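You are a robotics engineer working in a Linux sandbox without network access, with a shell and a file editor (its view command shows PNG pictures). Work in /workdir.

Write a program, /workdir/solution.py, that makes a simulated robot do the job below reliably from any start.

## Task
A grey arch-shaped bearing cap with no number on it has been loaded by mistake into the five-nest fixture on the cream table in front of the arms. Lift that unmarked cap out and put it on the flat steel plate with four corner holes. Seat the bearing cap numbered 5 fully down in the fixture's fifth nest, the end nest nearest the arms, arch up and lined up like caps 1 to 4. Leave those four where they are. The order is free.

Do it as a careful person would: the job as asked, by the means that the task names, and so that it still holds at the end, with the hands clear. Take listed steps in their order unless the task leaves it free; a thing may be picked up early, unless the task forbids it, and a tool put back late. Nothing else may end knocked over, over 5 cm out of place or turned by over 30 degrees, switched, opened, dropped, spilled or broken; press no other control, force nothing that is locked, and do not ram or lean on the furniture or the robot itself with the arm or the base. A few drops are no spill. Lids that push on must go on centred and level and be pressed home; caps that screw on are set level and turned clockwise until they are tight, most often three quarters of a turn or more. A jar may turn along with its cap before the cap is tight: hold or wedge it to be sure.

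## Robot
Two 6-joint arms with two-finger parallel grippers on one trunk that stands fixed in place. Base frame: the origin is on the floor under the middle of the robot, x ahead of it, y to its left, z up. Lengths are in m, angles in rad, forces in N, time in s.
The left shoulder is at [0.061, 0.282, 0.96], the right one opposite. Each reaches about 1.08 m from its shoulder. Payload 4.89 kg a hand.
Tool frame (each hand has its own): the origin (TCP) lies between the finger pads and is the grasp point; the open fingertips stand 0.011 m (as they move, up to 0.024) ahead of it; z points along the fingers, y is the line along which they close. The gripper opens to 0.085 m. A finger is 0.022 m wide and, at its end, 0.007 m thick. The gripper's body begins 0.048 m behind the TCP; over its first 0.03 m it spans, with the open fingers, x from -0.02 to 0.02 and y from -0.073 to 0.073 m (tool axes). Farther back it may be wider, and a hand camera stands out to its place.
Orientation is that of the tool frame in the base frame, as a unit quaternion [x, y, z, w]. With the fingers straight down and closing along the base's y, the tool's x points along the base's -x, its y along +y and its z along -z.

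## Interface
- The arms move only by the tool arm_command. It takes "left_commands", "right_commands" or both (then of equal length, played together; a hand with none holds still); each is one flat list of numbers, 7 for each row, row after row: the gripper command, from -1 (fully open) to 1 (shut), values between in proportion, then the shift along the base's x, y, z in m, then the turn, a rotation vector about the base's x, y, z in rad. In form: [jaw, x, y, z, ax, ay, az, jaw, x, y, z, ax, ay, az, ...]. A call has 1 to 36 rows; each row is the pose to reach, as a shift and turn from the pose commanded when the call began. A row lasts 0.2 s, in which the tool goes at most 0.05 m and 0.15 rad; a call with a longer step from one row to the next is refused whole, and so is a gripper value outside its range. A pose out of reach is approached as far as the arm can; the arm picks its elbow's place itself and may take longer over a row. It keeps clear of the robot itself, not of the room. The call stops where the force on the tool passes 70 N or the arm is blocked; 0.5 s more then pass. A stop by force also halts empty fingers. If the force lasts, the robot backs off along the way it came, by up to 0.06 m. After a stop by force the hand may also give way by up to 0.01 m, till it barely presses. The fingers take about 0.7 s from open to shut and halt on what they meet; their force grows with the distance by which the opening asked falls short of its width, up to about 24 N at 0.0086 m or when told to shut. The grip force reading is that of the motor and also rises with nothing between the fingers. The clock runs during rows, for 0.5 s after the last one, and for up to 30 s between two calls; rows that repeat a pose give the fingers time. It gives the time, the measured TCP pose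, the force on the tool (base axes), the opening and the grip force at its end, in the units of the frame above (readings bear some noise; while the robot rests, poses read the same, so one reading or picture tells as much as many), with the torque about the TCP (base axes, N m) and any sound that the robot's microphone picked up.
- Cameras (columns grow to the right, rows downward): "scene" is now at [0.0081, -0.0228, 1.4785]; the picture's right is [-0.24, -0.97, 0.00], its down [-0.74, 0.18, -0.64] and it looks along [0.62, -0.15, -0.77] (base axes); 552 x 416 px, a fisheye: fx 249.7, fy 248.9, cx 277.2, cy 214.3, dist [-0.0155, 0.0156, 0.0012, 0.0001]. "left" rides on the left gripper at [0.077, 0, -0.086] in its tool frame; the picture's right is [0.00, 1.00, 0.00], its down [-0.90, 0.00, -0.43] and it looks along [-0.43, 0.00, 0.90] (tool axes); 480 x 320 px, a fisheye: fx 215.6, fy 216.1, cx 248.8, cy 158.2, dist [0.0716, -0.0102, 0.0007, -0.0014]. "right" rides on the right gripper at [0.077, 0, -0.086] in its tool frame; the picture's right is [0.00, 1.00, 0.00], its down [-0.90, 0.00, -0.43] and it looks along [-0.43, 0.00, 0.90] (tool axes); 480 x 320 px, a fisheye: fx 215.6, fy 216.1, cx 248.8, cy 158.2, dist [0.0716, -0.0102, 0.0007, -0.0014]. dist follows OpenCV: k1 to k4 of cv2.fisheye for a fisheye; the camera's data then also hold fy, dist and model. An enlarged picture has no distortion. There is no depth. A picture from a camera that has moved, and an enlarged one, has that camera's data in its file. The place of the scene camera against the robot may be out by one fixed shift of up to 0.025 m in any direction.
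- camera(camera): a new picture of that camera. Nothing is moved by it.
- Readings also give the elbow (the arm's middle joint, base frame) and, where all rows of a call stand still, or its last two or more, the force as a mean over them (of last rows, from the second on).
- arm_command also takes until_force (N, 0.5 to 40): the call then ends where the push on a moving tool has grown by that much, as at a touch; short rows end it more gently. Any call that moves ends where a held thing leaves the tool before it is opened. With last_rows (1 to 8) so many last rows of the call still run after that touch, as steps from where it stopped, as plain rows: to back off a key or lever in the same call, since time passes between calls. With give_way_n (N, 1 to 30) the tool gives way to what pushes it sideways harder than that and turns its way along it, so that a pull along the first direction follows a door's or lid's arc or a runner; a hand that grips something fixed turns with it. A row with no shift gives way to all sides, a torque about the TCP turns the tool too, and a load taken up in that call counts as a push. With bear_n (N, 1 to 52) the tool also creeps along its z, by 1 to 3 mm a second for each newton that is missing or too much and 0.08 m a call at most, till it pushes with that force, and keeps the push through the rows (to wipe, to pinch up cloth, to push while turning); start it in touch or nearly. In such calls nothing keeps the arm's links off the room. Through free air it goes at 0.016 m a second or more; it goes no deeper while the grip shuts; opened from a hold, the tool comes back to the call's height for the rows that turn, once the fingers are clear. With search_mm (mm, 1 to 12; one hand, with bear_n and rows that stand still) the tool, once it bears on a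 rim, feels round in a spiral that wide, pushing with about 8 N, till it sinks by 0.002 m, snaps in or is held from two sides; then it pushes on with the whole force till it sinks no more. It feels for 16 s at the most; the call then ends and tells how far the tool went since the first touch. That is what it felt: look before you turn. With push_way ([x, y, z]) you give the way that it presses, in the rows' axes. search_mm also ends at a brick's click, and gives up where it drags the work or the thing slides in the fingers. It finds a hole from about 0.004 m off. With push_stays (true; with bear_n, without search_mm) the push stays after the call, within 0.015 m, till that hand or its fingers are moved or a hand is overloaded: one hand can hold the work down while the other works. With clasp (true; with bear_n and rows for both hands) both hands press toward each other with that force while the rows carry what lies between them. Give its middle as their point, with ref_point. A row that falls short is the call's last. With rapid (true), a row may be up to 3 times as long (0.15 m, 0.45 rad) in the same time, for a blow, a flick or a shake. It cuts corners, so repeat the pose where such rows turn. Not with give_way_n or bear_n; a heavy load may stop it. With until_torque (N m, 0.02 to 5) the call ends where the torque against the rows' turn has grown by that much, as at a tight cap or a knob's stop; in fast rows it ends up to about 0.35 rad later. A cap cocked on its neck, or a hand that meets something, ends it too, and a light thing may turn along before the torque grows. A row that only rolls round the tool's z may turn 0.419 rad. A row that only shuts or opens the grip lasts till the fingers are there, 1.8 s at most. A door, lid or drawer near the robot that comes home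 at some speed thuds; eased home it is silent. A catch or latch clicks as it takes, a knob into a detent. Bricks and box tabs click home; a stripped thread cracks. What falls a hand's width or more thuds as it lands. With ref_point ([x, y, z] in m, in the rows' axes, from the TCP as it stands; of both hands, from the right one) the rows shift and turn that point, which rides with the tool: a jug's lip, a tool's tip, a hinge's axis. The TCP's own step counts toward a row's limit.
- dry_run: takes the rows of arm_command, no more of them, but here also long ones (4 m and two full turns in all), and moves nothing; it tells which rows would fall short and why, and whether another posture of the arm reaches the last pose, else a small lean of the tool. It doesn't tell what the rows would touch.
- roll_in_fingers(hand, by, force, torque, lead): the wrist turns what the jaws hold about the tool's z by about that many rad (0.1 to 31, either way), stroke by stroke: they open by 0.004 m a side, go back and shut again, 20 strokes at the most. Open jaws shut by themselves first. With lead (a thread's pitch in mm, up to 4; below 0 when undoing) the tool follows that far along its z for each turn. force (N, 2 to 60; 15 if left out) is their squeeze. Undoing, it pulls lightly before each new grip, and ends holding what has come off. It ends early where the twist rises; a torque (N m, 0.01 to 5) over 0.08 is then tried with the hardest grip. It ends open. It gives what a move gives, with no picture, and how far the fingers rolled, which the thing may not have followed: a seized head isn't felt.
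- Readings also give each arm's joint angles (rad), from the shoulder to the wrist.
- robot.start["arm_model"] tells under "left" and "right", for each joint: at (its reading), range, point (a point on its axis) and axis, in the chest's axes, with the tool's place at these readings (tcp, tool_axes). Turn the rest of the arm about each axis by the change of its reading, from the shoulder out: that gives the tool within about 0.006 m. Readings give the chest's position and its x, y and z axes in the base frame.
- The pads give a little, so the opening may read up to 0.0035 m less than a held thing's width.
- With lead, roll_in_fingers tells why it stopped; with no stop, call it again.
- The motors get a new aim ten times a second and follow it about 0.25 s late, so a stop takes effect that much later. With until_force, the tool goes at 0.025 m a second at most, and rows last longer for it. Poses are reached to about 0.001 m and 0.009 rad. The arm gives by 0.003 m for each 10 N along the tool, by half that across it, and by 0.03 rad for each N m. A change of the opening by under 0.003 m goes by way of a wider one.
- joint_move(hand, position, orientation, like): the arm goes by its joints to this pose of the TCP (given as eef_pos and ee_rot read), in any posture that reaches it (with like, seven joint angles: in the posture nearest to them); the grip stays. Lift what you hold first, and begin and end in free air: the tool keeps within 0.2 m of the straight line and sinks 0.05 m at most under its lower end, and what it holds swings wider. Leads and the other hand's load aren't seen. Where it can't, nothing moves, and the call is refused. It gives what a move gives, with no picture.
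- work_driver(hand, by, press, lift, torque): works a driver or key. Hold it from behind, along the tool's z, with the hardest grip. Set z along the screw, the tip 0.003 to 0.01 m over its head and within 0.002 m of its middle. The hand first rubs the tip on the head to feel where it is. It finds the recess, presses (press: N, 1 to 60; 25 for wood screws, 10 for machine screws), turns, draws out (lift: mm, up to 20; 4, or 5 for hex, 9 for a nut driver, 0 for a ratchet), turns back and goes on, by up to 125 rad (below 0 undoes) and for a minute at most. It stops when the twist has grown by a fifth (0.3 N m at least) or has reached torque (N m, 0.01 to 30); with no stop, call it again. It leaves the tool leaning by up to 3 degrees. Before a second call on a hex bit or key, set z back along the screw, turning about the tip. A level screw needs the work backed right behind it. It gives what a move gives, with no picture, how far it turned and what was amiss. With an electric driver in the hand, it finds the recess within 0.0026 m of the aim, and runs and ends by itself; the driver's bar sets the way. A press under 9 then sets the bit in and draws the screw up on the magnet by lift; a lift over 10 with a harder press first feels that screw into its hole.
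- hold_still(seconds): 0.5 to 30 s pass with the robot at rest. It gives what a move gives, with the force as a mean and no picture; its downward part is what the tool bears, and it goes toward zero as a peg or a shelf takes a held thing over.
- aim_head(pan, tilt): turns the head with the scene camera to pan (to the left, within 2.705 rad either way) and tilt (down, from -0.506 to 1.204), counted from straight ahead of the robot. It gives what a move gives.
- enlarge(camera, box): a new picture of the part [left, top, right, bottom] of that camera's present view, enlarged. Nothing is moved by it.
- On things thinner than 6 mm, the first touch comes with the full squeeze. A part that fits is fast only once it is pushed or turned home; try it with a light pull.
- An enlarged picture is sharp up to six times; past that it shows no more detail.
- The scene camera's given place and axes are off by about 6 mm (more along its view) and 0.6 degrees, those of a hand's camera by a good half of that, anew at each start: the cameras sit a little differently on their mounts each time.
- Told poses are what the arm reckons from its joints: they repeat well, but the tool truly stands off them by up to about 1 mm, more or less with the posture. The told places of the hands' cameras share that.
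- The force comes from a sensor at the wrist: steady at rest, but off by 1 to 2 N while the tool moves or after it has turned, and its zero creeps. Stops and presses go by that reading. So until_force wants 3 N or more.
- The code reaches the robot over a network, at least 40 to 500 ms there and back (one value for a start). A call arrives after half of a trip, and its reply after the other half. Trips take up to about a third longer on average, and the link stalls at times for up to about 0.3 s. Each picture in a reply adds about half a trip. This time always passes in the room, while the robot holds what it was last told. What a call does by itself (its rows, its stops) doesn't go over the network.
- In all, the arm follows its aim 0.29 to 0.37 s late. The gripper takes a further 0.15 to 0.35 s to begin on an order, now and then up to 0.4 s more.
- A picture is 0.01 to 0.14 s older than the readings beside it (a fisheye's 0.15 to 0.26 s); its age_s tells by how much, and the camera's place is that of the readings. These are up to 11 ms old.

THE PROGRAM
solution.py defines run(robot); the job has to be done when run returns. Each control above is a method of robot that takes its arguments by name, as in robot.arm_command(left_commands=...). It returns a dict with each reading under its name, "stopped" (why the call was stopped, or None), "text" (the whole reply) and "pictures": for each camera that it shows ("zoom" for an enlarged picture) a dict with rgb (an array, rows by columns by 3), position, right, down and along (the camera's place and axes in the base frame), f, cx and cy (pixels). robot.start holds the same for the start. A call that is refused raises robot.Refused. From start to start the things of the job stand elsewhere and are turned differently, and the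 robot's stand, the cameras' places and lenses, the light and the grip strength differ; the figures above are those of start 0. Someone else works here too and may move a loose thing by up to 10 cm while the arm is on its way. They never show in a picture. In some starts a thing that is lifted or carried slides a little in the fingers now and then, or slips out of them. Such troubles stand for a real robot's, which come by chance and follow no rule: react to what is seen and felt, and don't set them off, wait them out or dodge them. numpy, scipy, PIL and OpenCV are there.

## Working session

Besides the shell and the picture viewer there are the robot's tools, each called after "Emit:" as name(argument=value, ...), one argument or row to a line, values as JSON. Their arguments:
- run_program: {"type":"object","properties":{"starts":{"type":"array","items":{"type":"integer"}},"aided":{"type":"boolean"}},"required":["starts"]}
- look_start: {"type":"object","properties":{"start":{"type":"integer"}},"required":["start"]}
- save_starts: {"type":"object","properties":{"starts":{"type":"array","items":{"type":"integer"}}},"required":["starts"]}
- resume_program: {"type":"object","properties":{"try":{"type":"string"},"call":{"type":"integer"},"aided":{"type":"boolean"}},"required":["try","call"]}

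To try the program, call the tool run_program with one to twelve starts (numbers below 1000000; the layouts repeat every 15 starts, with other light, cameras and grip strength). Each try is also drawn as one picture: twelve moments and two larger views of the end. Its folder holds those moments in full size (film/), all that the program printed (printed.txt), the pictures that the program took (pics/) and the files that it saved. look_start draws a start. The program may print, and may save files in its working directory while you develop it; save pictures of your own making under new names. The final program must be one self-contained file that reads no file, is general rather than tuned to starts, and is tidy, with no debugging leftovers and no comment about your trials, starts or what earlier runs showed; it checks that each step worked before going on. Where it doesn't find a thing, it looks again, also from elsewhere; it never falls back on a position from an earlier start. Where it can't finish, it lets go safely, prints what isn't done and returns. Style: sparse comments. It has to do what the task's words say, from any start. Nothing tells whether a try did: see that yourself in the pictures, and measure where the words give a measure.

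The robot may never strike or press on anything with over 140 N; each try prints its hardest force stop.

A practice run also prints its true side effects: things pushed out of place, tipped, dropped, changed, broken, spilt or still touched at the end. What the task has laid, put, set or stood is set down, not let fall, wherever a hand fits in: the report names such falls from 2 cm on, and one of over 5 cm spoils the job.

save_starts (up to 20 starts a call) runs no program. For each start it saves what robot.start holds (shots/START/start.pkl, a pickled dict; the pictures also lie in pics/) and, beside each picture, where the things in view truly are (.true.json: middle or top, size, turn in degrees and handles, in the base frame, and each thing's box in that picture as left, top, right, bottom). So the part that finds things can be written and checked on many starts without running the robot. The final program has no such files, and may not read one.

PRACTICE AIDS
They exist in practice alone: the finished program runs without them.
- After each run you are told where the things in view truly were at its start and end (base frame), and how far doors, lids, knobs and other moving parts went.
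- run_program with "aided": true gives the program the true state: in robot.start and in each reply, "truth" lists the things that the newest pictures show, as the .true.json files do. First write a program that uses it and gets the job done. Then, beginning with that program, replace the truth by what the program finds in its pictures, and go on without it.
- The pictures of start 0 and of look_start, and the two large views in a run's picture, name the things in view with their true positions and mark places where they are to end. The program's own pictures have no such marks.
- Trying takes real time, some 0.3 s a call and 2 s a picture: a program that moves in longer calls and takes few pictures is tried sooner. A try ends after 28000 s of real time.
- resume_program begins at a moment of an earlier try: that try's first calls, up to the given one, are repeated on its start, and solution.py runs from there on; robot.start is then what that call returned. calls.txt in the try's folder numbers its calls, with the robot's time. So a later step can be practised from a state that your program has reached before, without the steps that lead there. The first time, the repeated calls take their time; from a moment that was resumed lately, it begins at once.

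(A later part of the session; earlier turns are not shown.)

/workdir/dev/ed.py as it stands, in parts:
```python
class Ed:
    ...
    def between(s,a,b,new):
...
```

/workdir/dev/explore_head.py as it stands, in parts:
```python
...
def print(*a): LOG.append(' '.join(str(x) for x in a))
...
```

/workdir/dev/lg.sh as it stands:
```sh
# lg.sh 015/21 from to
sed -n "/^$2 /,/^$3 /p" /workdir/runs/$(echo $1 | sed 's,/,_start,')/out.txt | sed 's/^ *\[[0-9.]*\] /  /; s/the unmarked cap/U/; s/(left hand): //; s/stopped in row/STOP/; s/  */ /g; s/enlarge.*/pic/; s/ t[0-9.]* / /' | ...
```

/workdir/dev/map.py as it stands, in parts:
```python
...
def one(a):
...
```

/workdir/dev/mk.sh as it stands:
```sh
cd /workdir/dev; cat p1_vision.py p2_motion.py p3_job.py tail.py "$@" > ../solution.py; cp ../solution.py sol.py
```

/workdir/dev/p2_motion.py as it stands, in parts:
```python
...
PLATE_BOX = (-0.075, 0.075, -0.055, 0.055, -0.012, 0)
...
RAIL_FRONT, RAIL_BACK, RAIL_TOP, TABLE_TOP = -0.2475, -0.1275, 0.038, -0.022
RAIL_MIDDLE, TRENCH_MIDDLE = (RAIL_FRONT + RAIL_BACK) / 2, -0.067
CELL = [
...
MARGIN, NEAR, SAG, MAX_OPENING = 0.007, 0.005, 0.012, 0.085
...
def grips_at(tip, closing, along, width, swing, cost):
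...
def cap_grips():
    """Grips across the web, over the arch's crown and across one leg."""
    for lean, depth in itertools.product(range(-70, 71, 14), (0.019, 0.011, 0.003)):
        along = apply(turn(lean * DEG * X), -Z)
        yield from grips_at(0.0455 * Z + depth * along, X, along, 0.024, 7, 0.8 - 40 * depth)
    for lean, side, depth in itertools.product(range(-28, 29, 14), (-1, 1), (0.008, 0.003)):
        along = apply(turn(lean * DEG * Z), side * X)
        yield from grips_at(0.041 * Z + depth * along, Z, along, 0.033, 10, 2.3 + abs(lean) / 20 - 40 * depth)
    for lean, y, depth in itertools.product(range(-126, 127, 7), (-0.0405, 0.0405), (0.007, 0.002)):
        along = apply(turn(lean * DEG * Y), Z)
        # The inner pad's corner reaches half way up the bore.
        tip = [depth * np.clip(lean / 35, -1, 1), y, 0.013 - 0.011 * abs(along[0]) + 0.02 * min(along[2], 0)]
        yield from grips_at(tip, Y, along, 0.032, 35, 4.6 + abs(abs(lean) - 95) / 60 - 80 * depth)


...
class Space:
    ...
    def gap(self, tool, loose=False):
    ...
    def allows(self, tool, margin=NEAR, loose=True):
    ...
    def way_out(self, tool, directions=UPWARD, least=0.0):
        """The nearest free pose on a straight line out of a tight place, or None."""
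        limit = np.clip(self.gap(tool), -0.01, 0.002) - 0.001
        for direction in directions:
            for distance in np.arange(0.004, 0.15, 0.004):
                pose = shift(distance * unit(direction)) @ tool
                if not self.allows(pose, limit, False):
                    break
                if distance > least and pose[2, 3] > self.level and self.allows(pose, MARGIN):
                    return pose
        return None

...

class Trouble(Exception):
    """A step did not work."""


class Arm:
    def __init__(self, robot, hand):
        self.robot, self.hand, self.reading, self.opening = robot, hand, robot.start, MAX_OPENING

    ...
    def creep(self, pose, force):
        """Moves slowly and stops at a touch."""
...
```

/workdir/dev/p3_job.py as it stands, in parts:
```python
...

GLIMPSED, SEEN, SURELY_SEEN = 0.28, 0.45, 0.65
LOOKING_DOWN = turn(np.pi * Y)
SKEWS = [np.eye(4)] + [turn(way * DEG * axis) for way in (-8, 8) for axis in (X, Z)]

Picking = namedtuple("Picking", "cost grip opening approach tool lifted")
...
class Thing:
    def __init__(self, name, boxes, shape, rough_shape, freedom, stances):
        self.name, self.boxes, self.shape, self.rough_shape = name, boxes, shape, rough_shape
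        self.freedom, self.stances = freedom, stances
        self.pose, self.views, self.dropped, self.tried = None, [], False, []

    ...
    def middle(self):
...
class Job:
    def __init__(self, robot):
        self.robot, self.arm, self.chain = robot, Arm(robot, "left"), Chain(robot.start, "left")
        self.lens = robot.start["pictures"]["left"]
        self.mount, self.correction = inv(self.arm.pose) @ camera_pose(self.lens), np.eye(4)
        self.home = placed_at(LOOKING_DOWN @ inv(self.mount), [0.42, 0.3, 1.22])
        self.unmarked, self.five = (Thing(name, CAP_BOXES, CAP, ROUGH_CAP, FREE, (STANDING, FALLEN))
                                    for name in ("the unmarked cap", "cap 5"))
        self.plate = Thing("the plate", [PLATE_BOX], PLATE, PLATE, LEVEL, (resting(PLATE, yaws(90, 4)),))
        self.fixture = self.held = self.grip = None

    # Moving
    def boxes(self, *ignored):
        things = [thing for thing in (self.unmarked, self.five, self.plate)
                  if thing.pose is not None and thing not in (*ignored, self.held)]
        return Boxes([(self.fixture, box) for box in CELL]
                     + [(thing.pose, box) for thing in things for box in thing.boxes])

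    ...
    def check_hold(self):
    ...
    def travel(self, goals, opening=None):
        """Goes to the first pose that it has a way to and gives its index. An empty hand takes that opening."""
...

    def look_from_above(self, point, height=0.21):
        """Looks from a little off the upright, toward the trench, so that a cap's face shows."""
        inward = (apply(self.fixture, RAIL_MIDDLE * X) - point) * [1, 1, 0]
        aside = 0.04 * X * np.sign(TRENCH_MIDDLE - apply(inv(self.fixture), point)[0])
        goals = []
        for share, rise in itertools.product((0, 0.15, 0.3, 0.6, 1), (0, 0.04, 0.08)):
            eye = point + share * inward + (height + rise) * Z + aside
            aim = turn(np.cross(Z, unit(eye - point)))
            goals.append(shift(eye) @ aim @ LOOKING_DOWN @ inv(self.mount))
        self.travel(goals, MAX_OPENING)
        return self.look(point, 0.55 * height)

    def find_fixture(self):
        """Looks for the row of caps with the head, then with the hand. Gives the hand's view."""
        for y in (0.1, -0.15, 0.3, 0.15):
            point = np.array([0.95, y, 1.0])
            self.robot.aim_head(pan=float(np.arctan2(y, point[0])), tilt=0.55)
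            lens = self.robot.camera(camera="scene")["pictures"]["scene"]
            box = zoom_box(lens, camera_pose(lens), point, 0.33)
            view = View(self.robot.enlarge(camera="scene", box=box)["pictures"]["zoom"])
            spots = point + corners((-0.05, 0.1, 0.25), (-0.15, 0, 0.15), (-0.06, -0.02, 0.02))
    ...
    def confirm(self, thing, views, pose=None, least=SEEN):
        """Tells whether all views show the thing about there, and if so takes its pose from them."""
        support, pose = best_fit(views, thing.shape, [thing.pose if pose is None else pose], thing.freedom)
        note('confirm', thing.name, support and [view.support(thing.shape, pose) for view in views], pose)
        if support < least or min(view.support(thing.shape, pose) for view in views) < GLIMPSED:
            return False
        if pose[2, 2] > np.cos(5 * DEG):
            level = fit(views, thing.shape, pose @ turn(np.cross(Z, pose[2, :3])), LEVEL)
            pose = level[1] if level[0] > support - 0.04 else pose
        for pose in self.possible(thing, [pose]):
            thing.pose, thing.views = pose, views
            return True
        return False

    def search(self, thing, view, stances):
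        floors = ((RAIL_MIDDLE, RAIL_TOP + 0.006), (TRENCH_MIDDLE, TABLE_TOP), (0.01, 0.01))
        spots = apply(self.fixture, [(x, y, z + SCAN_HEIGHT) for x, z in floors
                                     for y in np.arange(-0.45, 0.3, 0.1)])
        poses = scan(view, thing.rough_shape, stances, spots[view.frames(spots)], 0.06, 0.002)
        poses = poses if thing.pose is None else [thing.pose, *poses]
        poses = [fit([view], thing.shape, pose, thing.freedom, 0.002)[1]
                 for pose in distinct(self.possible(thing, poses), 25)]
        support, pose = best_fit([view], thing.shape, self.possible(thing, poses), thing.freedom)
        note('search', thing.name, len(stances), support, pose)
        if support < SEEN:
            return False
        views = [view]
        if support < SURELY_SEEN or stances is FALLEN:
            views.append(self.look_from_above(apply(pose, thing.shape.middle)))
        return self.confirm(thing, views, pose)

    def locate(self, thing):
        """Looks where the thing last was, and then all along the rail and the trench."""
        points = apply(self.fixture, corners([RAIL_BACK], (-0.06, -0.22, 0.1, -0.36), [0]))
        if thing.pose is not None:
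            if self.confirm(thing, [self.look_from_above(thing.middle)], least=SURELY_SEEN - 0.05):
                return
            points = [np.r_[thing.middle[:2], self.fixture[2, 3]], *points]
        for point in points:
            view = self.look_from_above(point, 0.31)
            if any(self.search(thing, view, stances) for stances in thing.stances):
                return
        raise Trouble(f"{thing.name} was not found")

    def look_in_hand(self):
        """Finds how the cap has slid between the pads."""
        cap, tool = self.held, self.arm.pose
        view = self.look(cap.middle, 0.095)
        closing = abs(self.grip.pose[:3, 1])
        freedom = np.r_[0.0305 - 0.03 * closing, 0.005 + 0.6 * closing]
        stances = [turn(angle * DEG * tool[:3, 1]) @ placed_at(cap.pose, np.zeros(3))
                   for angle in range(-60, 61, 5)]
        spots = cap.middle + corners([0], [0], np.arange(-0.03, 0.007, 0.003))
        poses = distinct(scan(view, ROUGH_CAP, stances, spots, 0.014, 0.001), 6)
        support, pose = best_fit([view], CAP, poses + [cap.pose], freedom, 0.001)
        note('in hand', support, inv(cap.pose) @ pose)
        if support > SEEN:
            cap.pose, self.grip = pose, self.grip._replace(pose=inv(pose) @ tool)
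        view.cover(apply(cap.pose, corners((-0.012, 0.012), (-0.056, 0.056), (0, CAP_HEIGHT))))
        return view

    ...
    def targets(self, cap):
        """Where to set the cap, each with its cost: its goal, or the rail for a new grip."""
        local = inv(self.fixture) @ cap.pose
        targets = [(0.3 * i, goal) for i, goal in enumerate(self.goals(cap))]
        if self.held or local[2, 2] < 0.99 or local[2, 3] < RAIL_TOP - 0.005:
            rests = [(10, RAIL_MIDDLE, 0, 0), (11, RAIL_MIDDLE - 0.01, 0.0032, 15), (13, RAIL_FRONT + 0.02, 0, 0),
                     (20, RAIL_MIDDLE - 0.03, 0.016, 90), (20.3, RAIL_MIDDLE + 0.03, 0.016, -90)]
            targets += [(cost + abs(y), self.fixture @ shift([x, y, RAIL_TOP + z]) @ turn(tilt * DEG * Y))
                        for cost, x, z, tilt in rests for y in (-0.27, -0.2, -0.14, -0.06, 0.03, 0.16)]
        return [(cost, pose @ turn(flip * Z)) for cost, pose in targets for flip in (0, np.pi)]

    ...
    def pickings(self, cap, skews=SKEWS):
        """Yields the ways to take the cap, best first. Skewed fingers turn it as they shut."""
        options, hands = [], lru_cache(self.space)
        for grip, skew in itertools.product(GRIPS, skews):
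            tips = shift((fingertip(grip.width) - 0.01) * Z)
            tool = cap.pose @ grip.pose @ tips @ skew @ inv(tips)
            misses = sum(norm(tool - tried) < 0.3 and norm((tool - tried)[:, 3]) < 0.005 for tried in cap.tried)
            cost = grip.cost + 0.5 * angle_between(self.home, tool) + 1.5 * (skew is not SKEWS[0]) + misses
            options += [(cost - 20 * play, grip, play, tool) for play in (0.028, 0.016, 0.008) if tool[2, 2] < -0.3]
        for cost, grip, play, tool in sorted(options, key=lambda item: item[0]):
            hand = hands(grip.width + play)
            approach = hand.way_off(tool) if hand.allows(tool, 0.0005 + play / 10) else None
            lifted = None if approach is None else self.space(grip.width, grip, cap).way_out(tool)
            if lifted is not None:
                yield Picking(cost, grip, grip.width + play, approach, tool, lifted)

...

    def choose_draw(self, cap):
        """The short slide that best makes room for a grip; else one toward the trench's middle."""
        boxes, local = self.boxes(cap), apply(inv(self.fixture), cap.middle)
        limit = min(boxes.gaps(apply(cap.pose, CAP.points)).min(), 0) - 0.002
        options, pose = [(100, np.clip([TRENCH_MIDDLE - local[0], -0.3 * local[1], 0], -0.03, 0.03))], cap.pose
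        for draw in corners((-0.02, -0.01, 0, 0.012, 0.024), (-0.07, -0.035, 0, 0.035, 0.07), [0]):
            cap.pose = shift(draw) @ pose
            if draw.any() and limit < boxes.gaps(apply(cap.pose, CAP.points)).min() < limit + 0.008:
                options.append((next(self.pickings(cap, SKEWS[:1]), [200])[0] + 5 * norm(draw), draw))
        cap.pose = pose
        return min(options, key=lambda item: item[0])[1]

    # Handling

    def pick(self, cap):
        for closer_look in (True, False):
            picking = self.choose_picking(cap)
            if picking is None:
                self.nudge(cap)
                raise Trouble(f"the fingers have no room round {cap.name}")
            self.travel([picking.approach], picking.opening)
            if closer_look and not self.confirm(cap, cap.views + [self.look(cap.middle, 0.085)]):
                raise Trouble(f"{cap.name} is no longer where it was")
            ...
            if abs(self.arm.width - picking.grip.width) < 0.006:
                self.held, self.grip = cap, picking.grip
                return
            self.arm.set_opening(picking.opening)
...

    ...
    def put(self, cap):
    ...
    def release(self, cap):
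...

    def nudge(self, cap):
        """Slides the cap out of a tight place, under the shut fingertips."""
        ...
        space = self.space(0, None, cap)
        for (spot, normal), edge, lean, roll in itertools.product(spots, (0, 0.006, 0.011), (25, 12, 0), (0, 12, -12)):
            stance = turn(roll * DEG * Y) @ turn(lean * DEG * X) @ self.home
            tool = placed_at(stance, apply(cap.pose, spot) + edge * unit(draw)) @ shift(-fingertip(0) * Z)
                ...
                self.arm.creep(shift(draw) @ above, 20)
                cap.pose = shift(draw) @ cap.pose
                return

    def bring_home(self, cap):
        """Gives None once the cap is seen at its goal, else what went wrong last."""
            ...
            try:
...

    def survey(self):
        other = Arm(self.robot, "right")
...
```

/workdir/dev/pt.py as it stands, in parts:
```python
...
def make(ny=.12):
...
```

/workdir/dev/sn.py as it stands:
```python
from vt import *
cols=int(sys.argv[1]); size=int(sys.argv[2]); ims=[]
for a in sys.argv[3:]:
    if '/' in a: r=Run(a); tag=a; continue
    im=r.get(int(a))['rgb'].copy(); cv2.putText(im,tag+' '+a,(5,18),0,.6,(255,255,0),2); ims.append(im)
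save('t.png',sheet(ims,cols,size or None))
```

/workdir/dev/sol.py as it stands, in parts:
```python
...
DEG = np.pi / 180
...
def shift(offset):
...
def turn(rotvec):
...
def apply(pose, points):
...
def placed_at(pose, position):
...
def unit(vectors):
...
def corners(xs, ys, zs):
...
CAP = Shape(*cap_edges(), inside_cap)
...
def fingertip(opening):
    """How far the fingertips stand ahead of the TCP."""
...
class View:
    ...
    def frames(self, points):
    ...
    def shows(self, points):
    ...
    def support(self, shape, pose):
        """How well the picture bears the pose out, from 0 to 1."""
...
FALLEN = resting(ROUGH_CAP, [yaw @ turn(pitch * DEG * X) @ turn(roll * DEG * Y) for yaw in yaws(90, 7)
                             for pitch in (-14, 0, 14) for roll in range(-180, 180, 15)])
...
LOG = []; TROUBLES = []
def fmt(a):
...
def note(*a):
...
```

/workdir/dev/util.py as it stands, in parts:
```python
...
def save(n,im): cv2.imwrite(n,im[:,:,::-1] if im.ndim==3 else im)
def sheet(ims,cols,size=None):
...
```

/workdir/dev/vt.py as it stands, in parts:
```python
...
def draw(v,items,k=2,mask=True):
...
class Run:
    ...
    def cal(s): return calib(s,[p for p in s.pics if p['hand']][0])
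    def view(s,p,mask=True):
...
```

```bash
cd /workdir; sh dev/lg.sh 015/26 47 84 | grep -v "pic\|home?\|rows [0-9]* at" | head -50; cd dev; python3 sn.py 4 300 015/26 $(grep enlarge ../runs/015_start26/out.txt | awk '$1>45{print $1}' | head -8)
```

```text
 search cap 5 45 0.440 <[771. 4.7 953.7] [-8.7 10.9 0.5]>
 search cap 5 1872 0.615 <[776. 98.7 991.2] [ -6.6 177.6 -6.6]>
 confirm cap 5 (0.607 0.496) <[776.3 98.5 991. ] [ -5.8 177.9 -2.7]>
 grip inf None
 TROUBLE the fingers have no room round cap 5
 confirm cap 5 (0.570) <[776.5 98.7 990.2] [ -6.2 177.7 -4.8]>
 search cap 5 45 0.607 <[776.1 98.1 991.3] [ -5.4 177.4 -2.2]>
 confirm cap 5 (0.582 0.582) <[776.1 98. 989.5] [ -5.4 177.6 -2.1]>
 grip inf None
 TROUBLE the fingers have no room round cap 5
 confirm cap 5 (0.549) <[776.5 98.8 990.3] [ -6.2 177.8 -4.8]>
 search cap 5 45 0.582 <[776.7 99. 995.4] [ -5.6 177.6 -2.1]>
 confirm cap 5 (0.570 0.540) <[776.4 98.2 989.3] [ -5.4 177.6 -2.2]>
 grip inf None
 nudge (0 -0.044 0) 0 25 0 [ 0.012 -0.035 0. ]
64 rows 11 5 at [0.7792, 0.0546, 1.012] F [-0.2, -0.1, 1.0] w 0.0000 STOP 11 the force on the tool changed by as mu
66 rows 12 20 at [0.7912, 0.0204, 1.0505] F [-0.5, -0.2, -0.5] w 0.0000 
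 TROUBLE the fingers have no room round cap 5
 confirm cap 5 (0.183) <[787.3 69.1 979.1] [ 10.3 -169.8 21.7]>
 search cap 5 45 0.450 <[770.5 90. 947.1] [-7.6 8.3 4.5]>
 search cap 5 1872 0.578 <[776.9 96.4 993.4] [ -7.9 177.4 -11. ]>
 confirm cap 5 (0.545 0.501) <[776.8 95.7 989. ] [ -6.5 178.1 -1.4]>
 grip inf None
 nudge (0 -0.044 0) 0 25 0 [ 0.012 -0.035 0. ]
76 rows 11 5 at [0.7804, 0.0519, 1.0117] F [0.2, 0.2, 1.4] w 0.0000 STOP 11 the force on the tool changed by as muc
78 rows 12 20 at [0.7923, 0.0178, 1.0493] F [0.1, 0.2, -0.3] w 0.0000 
 TROUBLE the fingers have no room round cap 5
 confirm cap 5 (0.183) <[ 791.2 63.1 1000.6] [ 10.8 -169.8 24.6]>
 search cap 5 45 0.359 <[775. 89.9 948.7] [-7.3 7. 0.3]>
 search cap 5 1872 0.453 <[774. 8. 964.7] [ -4. -168.9 -5.5]>
```

View /workdir/dev/t.png

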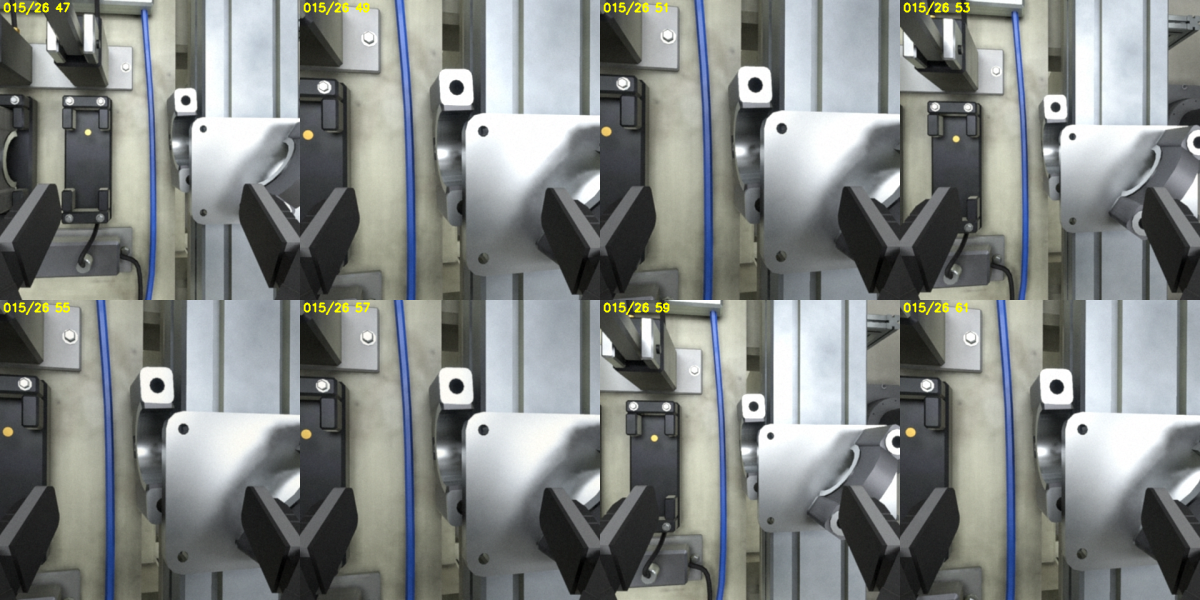

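```bash
cd /workdir/dev; grep -E "enlarge|confirm cap 5|home\? cap 5" ../runs/015_start26/out.txt | grep -B2 -E "home\? cap 5 <\[ *-(1[3-9]|2)" | grep -v "home?\|^--" | sed 's/^ *\[[0-9.]*\] //; s/  */ /g; s/enlarge.*//' | paste - - | head -12
cat > a.py <<'E'
from vt import *
import re
r=Run('015/26'); r.cal(); L=open(r.dir+'/out.txt').read().split('\n'); ims=[]
for i,l in enumerate(L):
    if 'enlarge' in l: n=int(l.split()[0])
    if 'home? cap 5' in l and n>50 and float(re.findall(r'<\[ *(\S+)',l)[0])<-130:
        v=[float(x) for x in re.findall(r'-?\d+\.\d*',L[i-1].split('<')[1])]
        ims.append(draw(r.view(n),[(CAP,shift(np.array(v[:3])/1e3)@turn(np.array(v[3:])*DEG))],1))
save('t.png',sheet(ims[:8:2],4,300))
E
python3 a.py
```

```text
171 	confirm cap 5 (0.550 0.384) <[ 753.4 120.1 1006.5] [-0.7 -2. 50. ]>
181 	confirm cap 5 (0.684 0.440) <[ 684. 177.7 1003.8] [-0.3 4.2 44.9]>
198 	confirm cap 5 (0.692) <[ 684.8 176.2 1004.3] [-0.4 1.1 48.4]>
213 	confirm cap 5 (0.494 0.428) <[ 750.6 181.2 1006.1] [ 2.8 -1. -44.8]>
235 	confirm cap 5 (0.539 0.381) <[ 753.6 120. 1006.7] [-0.8 -2. 49.9]>
245 	confirm cap 5 (0.613 0.453) <[ 683.1 176.9 1004.9] [-0.4 5.7 45.4]>
262 	confirm cap 5 (0.685) <[ 685.5 177.2 1004.2] [-0.5 0.9 47.3]>
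275 	confirm cap 5 (0.655) <[643.3 29.9 994.4] [-8.5 12.9 3.2]>
299 	confirm cap 5 (0.723) <[ 690.3 181. 1005.9] [ 1.9 1.2 38.1]>
318 	confirm cap 5 (0.688) <[ 686.6 174.8 1004.8] [-0.3 1.1 46.7]>
339 	confirm cap 5 (0.642 0.447) <[ 687.8 178.6 1004.5] [ 1.5 0.4 43.7]>
360 	confirm cap 5 (0.667 0.402) <[ 688.2 177.1 1003.1] [-0.1 0.3 44.1]>
```

View /workdir/dev/t.png

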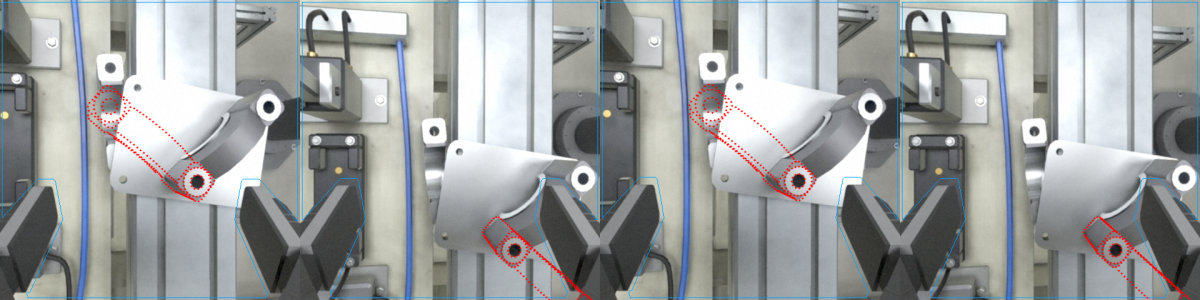

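```bash
cd /workdir/dev; cat > e1.py <<'E'
from ed import Ed
e=Ed('p2_motion.py')
e.between("    for lean, side, depth in itertools.product(range(-28","\n\nGRIPS",'''    for lean, side, depth in itertools.product(range(-28, 29, 14), (-1, 1), (0.0095, 0.007, 0.003)):
        along = apply(turn(lean * DEG * Z), side * X)
        yield from grips_at(0.041 * Z + depth * along, Z, along, 0.033, 10, 3.5 + abs(lean) / 20 - 150 * depth)
    for lean, y, depth in itertools.product(range(-126, 127, 7), (-0.0405, 0.0405), (0.009, 0.005, 0.001)):
        along = apply(turn(lean * DEG * Y), Z)
        # The inner pad's corner reaches half way up the bore.
        tip = [depth * np.sign(lean), y, 0.013 - 0.011 * abs(along[0]) + 0.02 * min(along[2], 0)]
        yield from grips_at(tip, Y, along, 0.032, 35, 4.9 + abs(abs(lean) - 95) / 60 - 100 * depth * abs(along[0]))
''')
e('''        limit = np.clip(self.gap(tool), -0.01, 0.002) - 0.001
        for direction in directions:
            for distance in np.arange(0.004, 0.15, 0.004):
                pose = shift(distance * unit(direction)) @ tool
                if not self.allows(pose, limit, False):
''','''        gap = np.clip(self.gap(tool), -0.01, 0.002) - 0.001
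        for gain, direction in itertools.product((0.15, 0), directions):
            for distance in np.arange(0.004, 0.15, 0.004):
                pose = shift(distance * unit(direction)) @ tool
                if not self.allows(pose, min(gap + gain * distance, NEAR), False):
''')
e("RAIL_MIDDLE, TRENCH_MIDDLE = (RAIL_FRONT + RAIL_BACK) / 2, -0.067","RAIL_MIDDLE, TRENCH_MIDDLE = (RAIL_FRONT + RAIL_BACK) / 2, -0.072")
e('''class Trouble(Exception):
    """A step did not work."""
''','''class Trouble(Exception):
    """A step did not work."""


class NotFound(Trouble):
    """A thing was looked for everywhere in vain."""
''')
e=Ed('p3_job.py')
e('''(11, RAIL_MIDDLE - 0.01, 0.0032, 15), (13, RAIL_FRONT + 0.02, 0, 0),''','''(11, RAIL_FRONT + 0.026, 0, 0), (11.5, RAIL_FRONT + 0.02, 0, 0),''')
e("hand.allows(tool, 0.0005 + play / 10)","hand.allows(tool, play / 10)")
e('''        if support < least or min(view.support(thing.shape, pose) for view in views) < GLIMPSED:
            return False
''','''        if support < least or min(view.support(thing.shape, pose) for view in views) < GLIMPSED:
            return False
        if thing is not self.plate and not any(view.frames(apply(pose, CAP.points)).all() for view in views):
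            return False
''')
e("        if support < SURELY_SEEN or stances is FALLEN:","        if support < SURELY_SEEN or pose[2, 2] < 0.99 or not view.frames(apply(pose, thing.shape.points)).all():")
e.between("    def look_from_above","    def find_fixture",'''    def look_from_above(self, point, height=0.21, aside=0.04):
        """Looks from off the upright, toward the trench, so that a cap's face shows."""
        inward = (apply(self.fixture, RAIL_MIDDLE * X) - point) * [1, 1, 0]
        aside *= X * np.sign(TRENCH_MIDDLE - apply(inv(self.fixture), point)[0])
        goals = []
        for share, aim, rise in itertools.product((0, 0.15, 0.3, 0.6, 1), (1, 0.5, 0), (0, 0.04, 0.08)):
            eye = point + share * inward + (height + rise) * Z + (1 - share) * aside
            goals.append(shift(eye) @ turn(aim * np.cross(Z, unit(eye - point))) @ LOOKING_DOWN @ inv(self.mount))
        self.travel(goals, MAX_OPENING)
        return self.look(point, 0.55 * height)

''')
e.between("    def locate(","    def look_in_hand",'''    def locate(self, thing):
        """Looks where the thing last was, and then all along the rail and the trench."""
        looks = [(point, 0.31) for point in apply(self.fixture, corners([RAIL_BACK], (-0.06, -0.22, 0.1, -0.36), [0]))]
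        looks.insert(1, (apply(self.fixture, [RAIL_BACK + 0.02, 0, 0]), 0.21, 0.09))
        if thing.pose is not None:
            if self.confirm(thing, [self.look_from_above(thing.middle)], least=SURELY_SEEN):
                return
            looks.insert(0, (np.r_[thing.middle[:2], self.fixture[2, 3]], 0.31))
        for look in looks:
            view = self.look_from_above(*look)
            for other in self.things:
                if other is not thing and other.views and view.frames(other.middle):
                    self.confirm(other, [view], least=SURELY_SEEN)
            if any(self.search(thing, view, stances) for stances in thing.stances):
                return
        raise NotFound(f"{thing.name} was not found")

''')
e("0.28, 0.45, 0.65","0.28, 0.45, 0.6")
e('''        self.fixture = self.held = self.grip = None
''','''        self.things = self.unmarked, self.five, self.plate
        self.fixture = self.held = self.grip = None
''')
e('''        things = [thing for thing in (self.unmarked, self.five, self.plate)
                  if thing.pose is not None and thing not in (*ignored, self.held)]''','''        things = [thing for thing in self.things if thing.pose is not None and thing not in (*ignored, self.held)]''')
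e("self.pose, self.views, self.dropped, self.tried = None, [], False, []","self.pose, self.views, self.dropped, self.tried, self.nudges = None, [], False, [], 0")
e.between("    def choose_draw","    # Handling",'''    def choose_draw(self, cap):
        """A short slide toward more room; each time in the trench another."""
        x, y, _ = apply(inv(self.fixture), cap.middle)
        if x < RAIL_BACK:
            return np.clip([RAIL_MIDDLE - x, np.copysign(0.16, y) - y, 0], -0.026, 0.026)
        across, along = np.copysign(0.026, TRENCH_MIDDLE - x) * X, np.clip(-y / 2, -0.04, 0.04) * Y
        cap.nudges += 1
        return (-across, across + along, across, np.copysign(0.04, -y) * Y)[cap.nudges % 4]

''')
e('''                self.nudge(cap)
''','''                if not self.uncover(cap):
                    self.nudge(cap)
''')
e('''                self.held, self.grip = cap, picking.grip
''','''                self.held, self.grip, cap.nudges = cap, picking.grip, 0
''')
e("                cap.pose = shift(draw) @ cap.pose\n","")
e('''    def nudge(self''','''    def uncover(self, cap):
        """Pushes the plate's edge back to the rail if the cap has fallen under it. Tells whether it did."""
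        edge = apply(self.plate.pose, [PLATE_BOX[1] * np.sign(self.plate.pose[0, 0]), 0, -0.009])
        overhang = apply(inv(self.fixture), edge)[0] - RAIL_BACK
        if overhang < 0.006 or (abs(cap.middle - edge + 0.04 * Z) > (0.03, 0.09, 0.025)).any():
            return False
        space = self.space(0)
        for y in (0, -0.015, 0.015):
            tool = placed_at(UPRIGHT, edge + [0.014, y, 0]) @ shift(-fingertip(0) * Z)
            above = space.way_out(tool, [Z], 0.02) if space.allows(tool, 0.001) else None
            if above is not None:
                note('uncover', overhang, y)
                self.travel([above], 0)
                if self.arm.creep(tool, 5):
                    self.arm.creep(shift(-(overhang + 0.009) * X) @ tool, 30)
                    push = shift(min(self.arm.pose[0, 3] - tool[0, 3] + 0.007, 0) * X)
                    for thing in [thing for thing in self.things if norm(thing.middle - self.plate.middle) < 0.06]:
                        thing.pose = push @ thing.pose
                self.arm.creep(above, 20)
                return True
        return False

    def nudge(self''')
e('''(25, 12, 0), (0, 12, -12)):
            stance = turn(roll * DEG * Y) @ turn(lean * DEG * X) @ self.home''','''(0, -13, -25), (0, 12, -12)):
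            stance = turn(roll * DEG * Y) @ turn(lean * DEG * X) @ UPRIGHT''')
e("LOOKING_DOWN = turn(np.pi * Y)\n","LOOKING_DOWN = turn(np.pi * Y)\nUPRIGHT = LOOKING_DOWN @ turn(-90 * DEG * Z)\n")
e.between("    def bring_home","    def survey",'''    def let_go(self):
        """Sets a held cap down on whatever lies under it."""
        if self.held:
            self.arm.creep(shift(-0.15 * Z) @ self.arm.pose, 10)
            self.check_hold()
            self.release(self.held)

    def bring_home(self, cap):
        """Gives None once the cap is seen at its goal, else what went wrong last."""
        problem, patience, puts = "it did not stay in its place", 30, 0
        while patience > 0:
            patience -= 1
            try:
                if not self.held or puts == 3:
                    self.let_go()
                    self.locate(cap)
                    near = cap is self.unmarked and norm(cap.middle - self.plate.middle) < 0.08
                    if near and not self.confirm(self.plate, cap.views[-1:]):
                        self.locate(self.plate)
                    if self.is_home(cap):
                        return None
                    self.pick(cap)
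                    puts = 0
                puts += 1
                self.put(cap)
            except (Trouble, self.robot.Refused) as trouble:
                problem = str(trouble)
                patience -= 12 * isinstance(trouble, NotFound)
                note('TROUBLE', problem)
        self.let_go()
        return problem

''')
E
python3 e1.py
cat > drop.py <<'E'


def drop(job, cap, x, y, z, vx, yaw=0):
    job.locate(cap); job.pick(cap)
    g = job.grip; flip = turn(np.pi * Z) if cap.pose[0, 0] < 0 else np.eye(4)
    at = job.fixture @ shift([x, y, z]) @ turn(yaw * DEG * Z) @ flip @ g.pose
    job.travel([shift([-vx * .2, 0, h]) @ at for h in np.arange(0, .08, .005)])
    rows = [v for i in range(1, 4) for v in (-.3, vx * .2 * min(i, 2), 0., 0., 0., 0., 0.)]
    job.arm.reading = job.robot.arm_command(left_commands=rows); job.arm.opening = .055
    cap.pose = shift(-.04 * Z) @ job.arm.pose @ inv(g.pose); cap.dropped = True; job.held = job.grip = None
class Out(Exception): pass
def _run(robot):
    job = Job(robot); job.survey(); job.bring_home(job.unmarked)
    is_home = job.is_home; seen = []; calls = [0]
    def spy(thing):
        L = inv(job.fixture) @ thing.pose; k = np.r_[apply(L, CAP.middle) * 1000, np.arctan2(L[0, 2], L[2, 2]) / DEG, (np.arctan2(L[0, 1], L[1, 1]) / DEG + 90) % 180 - 90].round().astype(int)
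        if not seen or abs(k - seen[-1]).max() > 5: seen.append(k); calls[0] = 0
        calls[0] += 1
        if calls[0] > 5: raise Out()
        return is_home(thing) or (L[2, 2] > .99 and k[2] > 20)
    job.is_home = spy
    for d in DROPS(robot):
        try: drop(job, job.five, *d)
        except Trouble as t: TROUBLES.append(str(t) + ' EARLY')
        seen.clear(); n = robot.n; note('DROP', d)
        try: res = job.bring_home(job.five)
        except Out: res = 1
        print(n, round(d[0] * 1000), 'OK' if res is None else 'FAIL', ' '.join(','.join(map(str, k)) if k[0] > -135 else 'R%d' % k[3] for k in seen), [t[-14:] for t in TROUBLES]); TROUBLES.clear()
        if res: break
E
cat > d1.py <<'E'
def DROPS(r):
    g = np.random.default_rng(int(r.start['pictures']['scene']['rgb'].sum()))
    return [(x, g.uniform(-.02, .01), .04, g.choice([-.08, .08])) for x in g.permutation(np.linspace(-.112, -.02, 6) + g.uniform(-.008, .008, 6))]
E
sh mk.sh drop.py d1.py; cat > a.py <<'E'
from map import *
j=make(); print(fmt(j.home),fmt(UPRIGHT),fmt(turn(25*DEG*X)@j.home))
for a in [(.12,0,110,-66,1,0),(.12,1,-109,-96,-2,-.02),(.12,1,180,-56,6,0),(.12,1,90,-187,50.5,-.14),(.12,1,-90,-187,50.5,-.14),(.17,0,90,-187,50.5,.16),(.12,0,0,0,30,0)]:
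    t=time.time(); print(a,one(a),'%.1f'%(time.time()-t),sol.LOG[-1][10:])
E
python3 a.py
```

```text
<[ 420.  300. 1220.] [ 113.2 -113.1   25.8]> <[0. 0. 0.] [-127.3  127.3   -0. ]> <[ 420.  -243.7 1232.5] [ 127.1 -127.1    0.8]>
(0.12, 0, 110, -66, 1, 0) D 9.4 rip 24.689 (0.032 <[-14.4  40.5  -0.4] [ 0. 84.  0.]> 0.060)
(0.12, 1, -109, -96, -2, -0.02) D 16.1 grip 24.799 (0.032 <[ 14.5 -40.5   2.1] [ 128.4    0.  -126.2]> 0.060)
(0.12, 1, 180, -56, 6, 0) D 10.9 grip 26.775 (0.032 <[  6.  -40.5 -12.9] [  43.5   -0.  -174.7]> 0.060)
(0.12, 1, 90, -187, 50.5, -0.14) B 3.8 grip 13.192 (0.033 <[-13.9   0.   41. ] [-69.3  69.3 -69.3]> 0.061)
(0.12, 1, -90, -187, 50.5, -0.14) B 39.7 grip 13.526 (0.033 <[13.9  0.  41. ] [ 69.3 -69.3 -69.3]> 0.061)
(0.17, 0, 90, -187, 50.5, 0.16) B 2.4 grip 13.192 (0.033 <[-13.9   0.   41. ] [-69.3  69.3 -69.3]> 0.061)
(0.12, 0, 0, 0, 30, 0) A 0.9 grip -0.373 (0.024 <[ 0.   2.4 50. ] [ 111.6 -111.6   27.8]> 0.052)
```

```bash
cd /workdir/dev; ls; wc -l p1_vision.py p2_motion.py p3_job.py; cat mk.sh fin.sh tail.py; cat drop.py d1.py
```

```text
a.py
a.txt
aided1.py
b.py
b.txt
c.py
corr6.npy
d1.py
drop.py
e1.py
ed.py
explore_head.py
fin.sh
lg.sh
map.py
mk.sh
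p1_old.py
p1_vision.py
p2_motion.py
p3_job.py
pt.py
rest.pkl
rest.py
sh.py
sn.py
sol.py
t.png
tail.py
util.py
v1
vt.py
  407 p1_vision.py
  246 p2_motion.py
  455 p3_job.py
 1108 total
cd /workdir/dev; cat p1_vision.py p2_motion.py p3_job.py tail.py "$@" > ../solution.py; cp ../solution.py sol.py
cd /workdir/dev; cat p1_vision.py p2_motion.py p3_job.py | grep -v "^ *note(" > ../solution.py; python3 -m py_compile ../solution.py; rm -rf ../__pycache__


import json, time, traceback, pickle
np.set_printoptions(precision=4, suppress=True, linewidth=200)
LOG = []; TROUBLES = []
def fmt(a):
    if isinstance(a, np.ndarray) and a.shape == (4, 4):
        return '<%s %s>' % ((a[:3, 3] * 1000).round(1), (rotvec_of(a) / DEG).round(1))
    if isinstance(a, (float, np.floating)): return '%.3f' % a
    if isinstance(a, (list, tuple)): return '(' + ' '.join(fmt(x) for x in a) + ')'
    return str(a)
def note(*a):
    LOG.append('   [%.1f] ' % time.process_time() + ' '.join(fmt(x) for x in a))
    if a[0] == 'TROUBLE': TROUBLES.append(a[1])
class Rec:
    def __init__(s, robot): s.robot = robot; s.start = robot.start; s.Refused = robot.Refused; s.n = 0; s.log = []
    def __getattr__(s, name):
        def f(**kw):
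            r = getattr(s.robot, name)(**kw); s.n += 1
            s.log.append(dict(n=s.n, call=name, **{k: v for k, v in r.items() if k not in ('pictures',)}))
            if 'left_commands' in kw:
                LOG.append('%d t%.1f rows %d %s at %s F %s w %.4f %s' % (s.n, r['time_s'], len(kw['left_commands']) // 7, kw.get('until_force', ''), r['left_eef_pos'], r['left_force'], r['left_width'], (r['stopped'] or '')[:75] + ('OUT OF REACH' if 'out of reach' in r['text'] else '')))
            else: LOG.append('%d %s %s' % (s.n, name, kw.get('box', '')))
            return r
        return f
_run = run
def run(robot):
    robot = Rec(robot)
    try: _run(robot)
    except Exception: print(traceback.format_exc()[-900:])
    finally:
        if TROUBLES: print('; '.join('%s x%d' % (k, len(list(g))) for k, g in itertools.groupby(TROUBLES)))
        json.dump(robot.log, open('log.json', 'w')); open('out.txt', 'w').write('\n'.join(LOG) + '\n')
        json.dump({k: v for k, v in robot.start.items() if k != 'pictures'}, open('start.json', 'w'))


def drop(job, cap, x, y, z, vx, yaw=0):
    job.locate(cap); job.pick(cap)
    g = job.grip; flip = turn(np.pi * Z) if cap.pose[0, 0] < 0 else np.eye(4)
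    at = job.fixture @ shift([x, y, z]) @ turn(yaw * DEG * Z) @ flip @ g.pose
    job.travel([shift([-vx * .2, 0, h]) @ at for h in np.arange(0, .08, .005)])
    rows = [v for i in range(1, 4) for v in (-.3, vx * .2 * min(i, 2), 0., 0., 0., 0., 0.)]
    job.arm.reading = job.robot.arm_command(left_commands=rows); job.arm.opening = .055
    cap.pose = shift(-.04 * Z) @ job.arm.pose @ inv(g.pose); cap.dropped = True; job.held = job.grip = None
class Out(Exception): pass
def _run(robot):
    job = Job(robot); job.survey(); job.bring_home(job.unmarked)
    is_home = job.is_home; seen = []; calls = [0]
    def spy(thing):
        L = inv(job.fixture) @ thing.pose; k = np.r_[apply(L, CAP.middle) * 1000, np.arctan2(L[0, 2], L[2, 2]) / DEG, (np.arctan2(L[0, 1], L[1, 1]) / DEG + 90) % 180 - 90].round().astype(int)
        if not seen or abs(k - seen[-1]).max() > 5: seen.append(k); calls[0] = 0
        calls[0] += 1
        if calls[0] > 5: raise Out()
        return is_home(thing) or (L[2, 2] > .99 and k[2] > 20)
    job.is_home = spy
    for d in DROPS(robot):
        try: drop(job, job.five, *d)
        except Trouble as t: TROUBLES.append(str(t) + ' EARLY')
        seen.clear(); n = robot.n; note('DROP', d)
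        try: res = job.bring_home(job.five)
        except Out: res = 1
        print(n, round(d[0] * 1000), 'OK' if res is None else 'FAIL', ' '.join(','.join(map(str, k)) if k[0] > -135 else 'R%d' % k[3] for k in seen), [t[-14:] for t in TROUBLES]); TROUBLES.clear()
        if res: break
def DROPS(r):
    g = np.random.default_rng(int(r.start['pictures']['scene']['rgb'].sum()))
    return [(x, g.uniform(-.02, .01), .04, g.choice([-.08, .08])) for x in g.permutation(np.linspace(-.112, -.02, 6) + g.uniform(-.008, .008, 6))]
```

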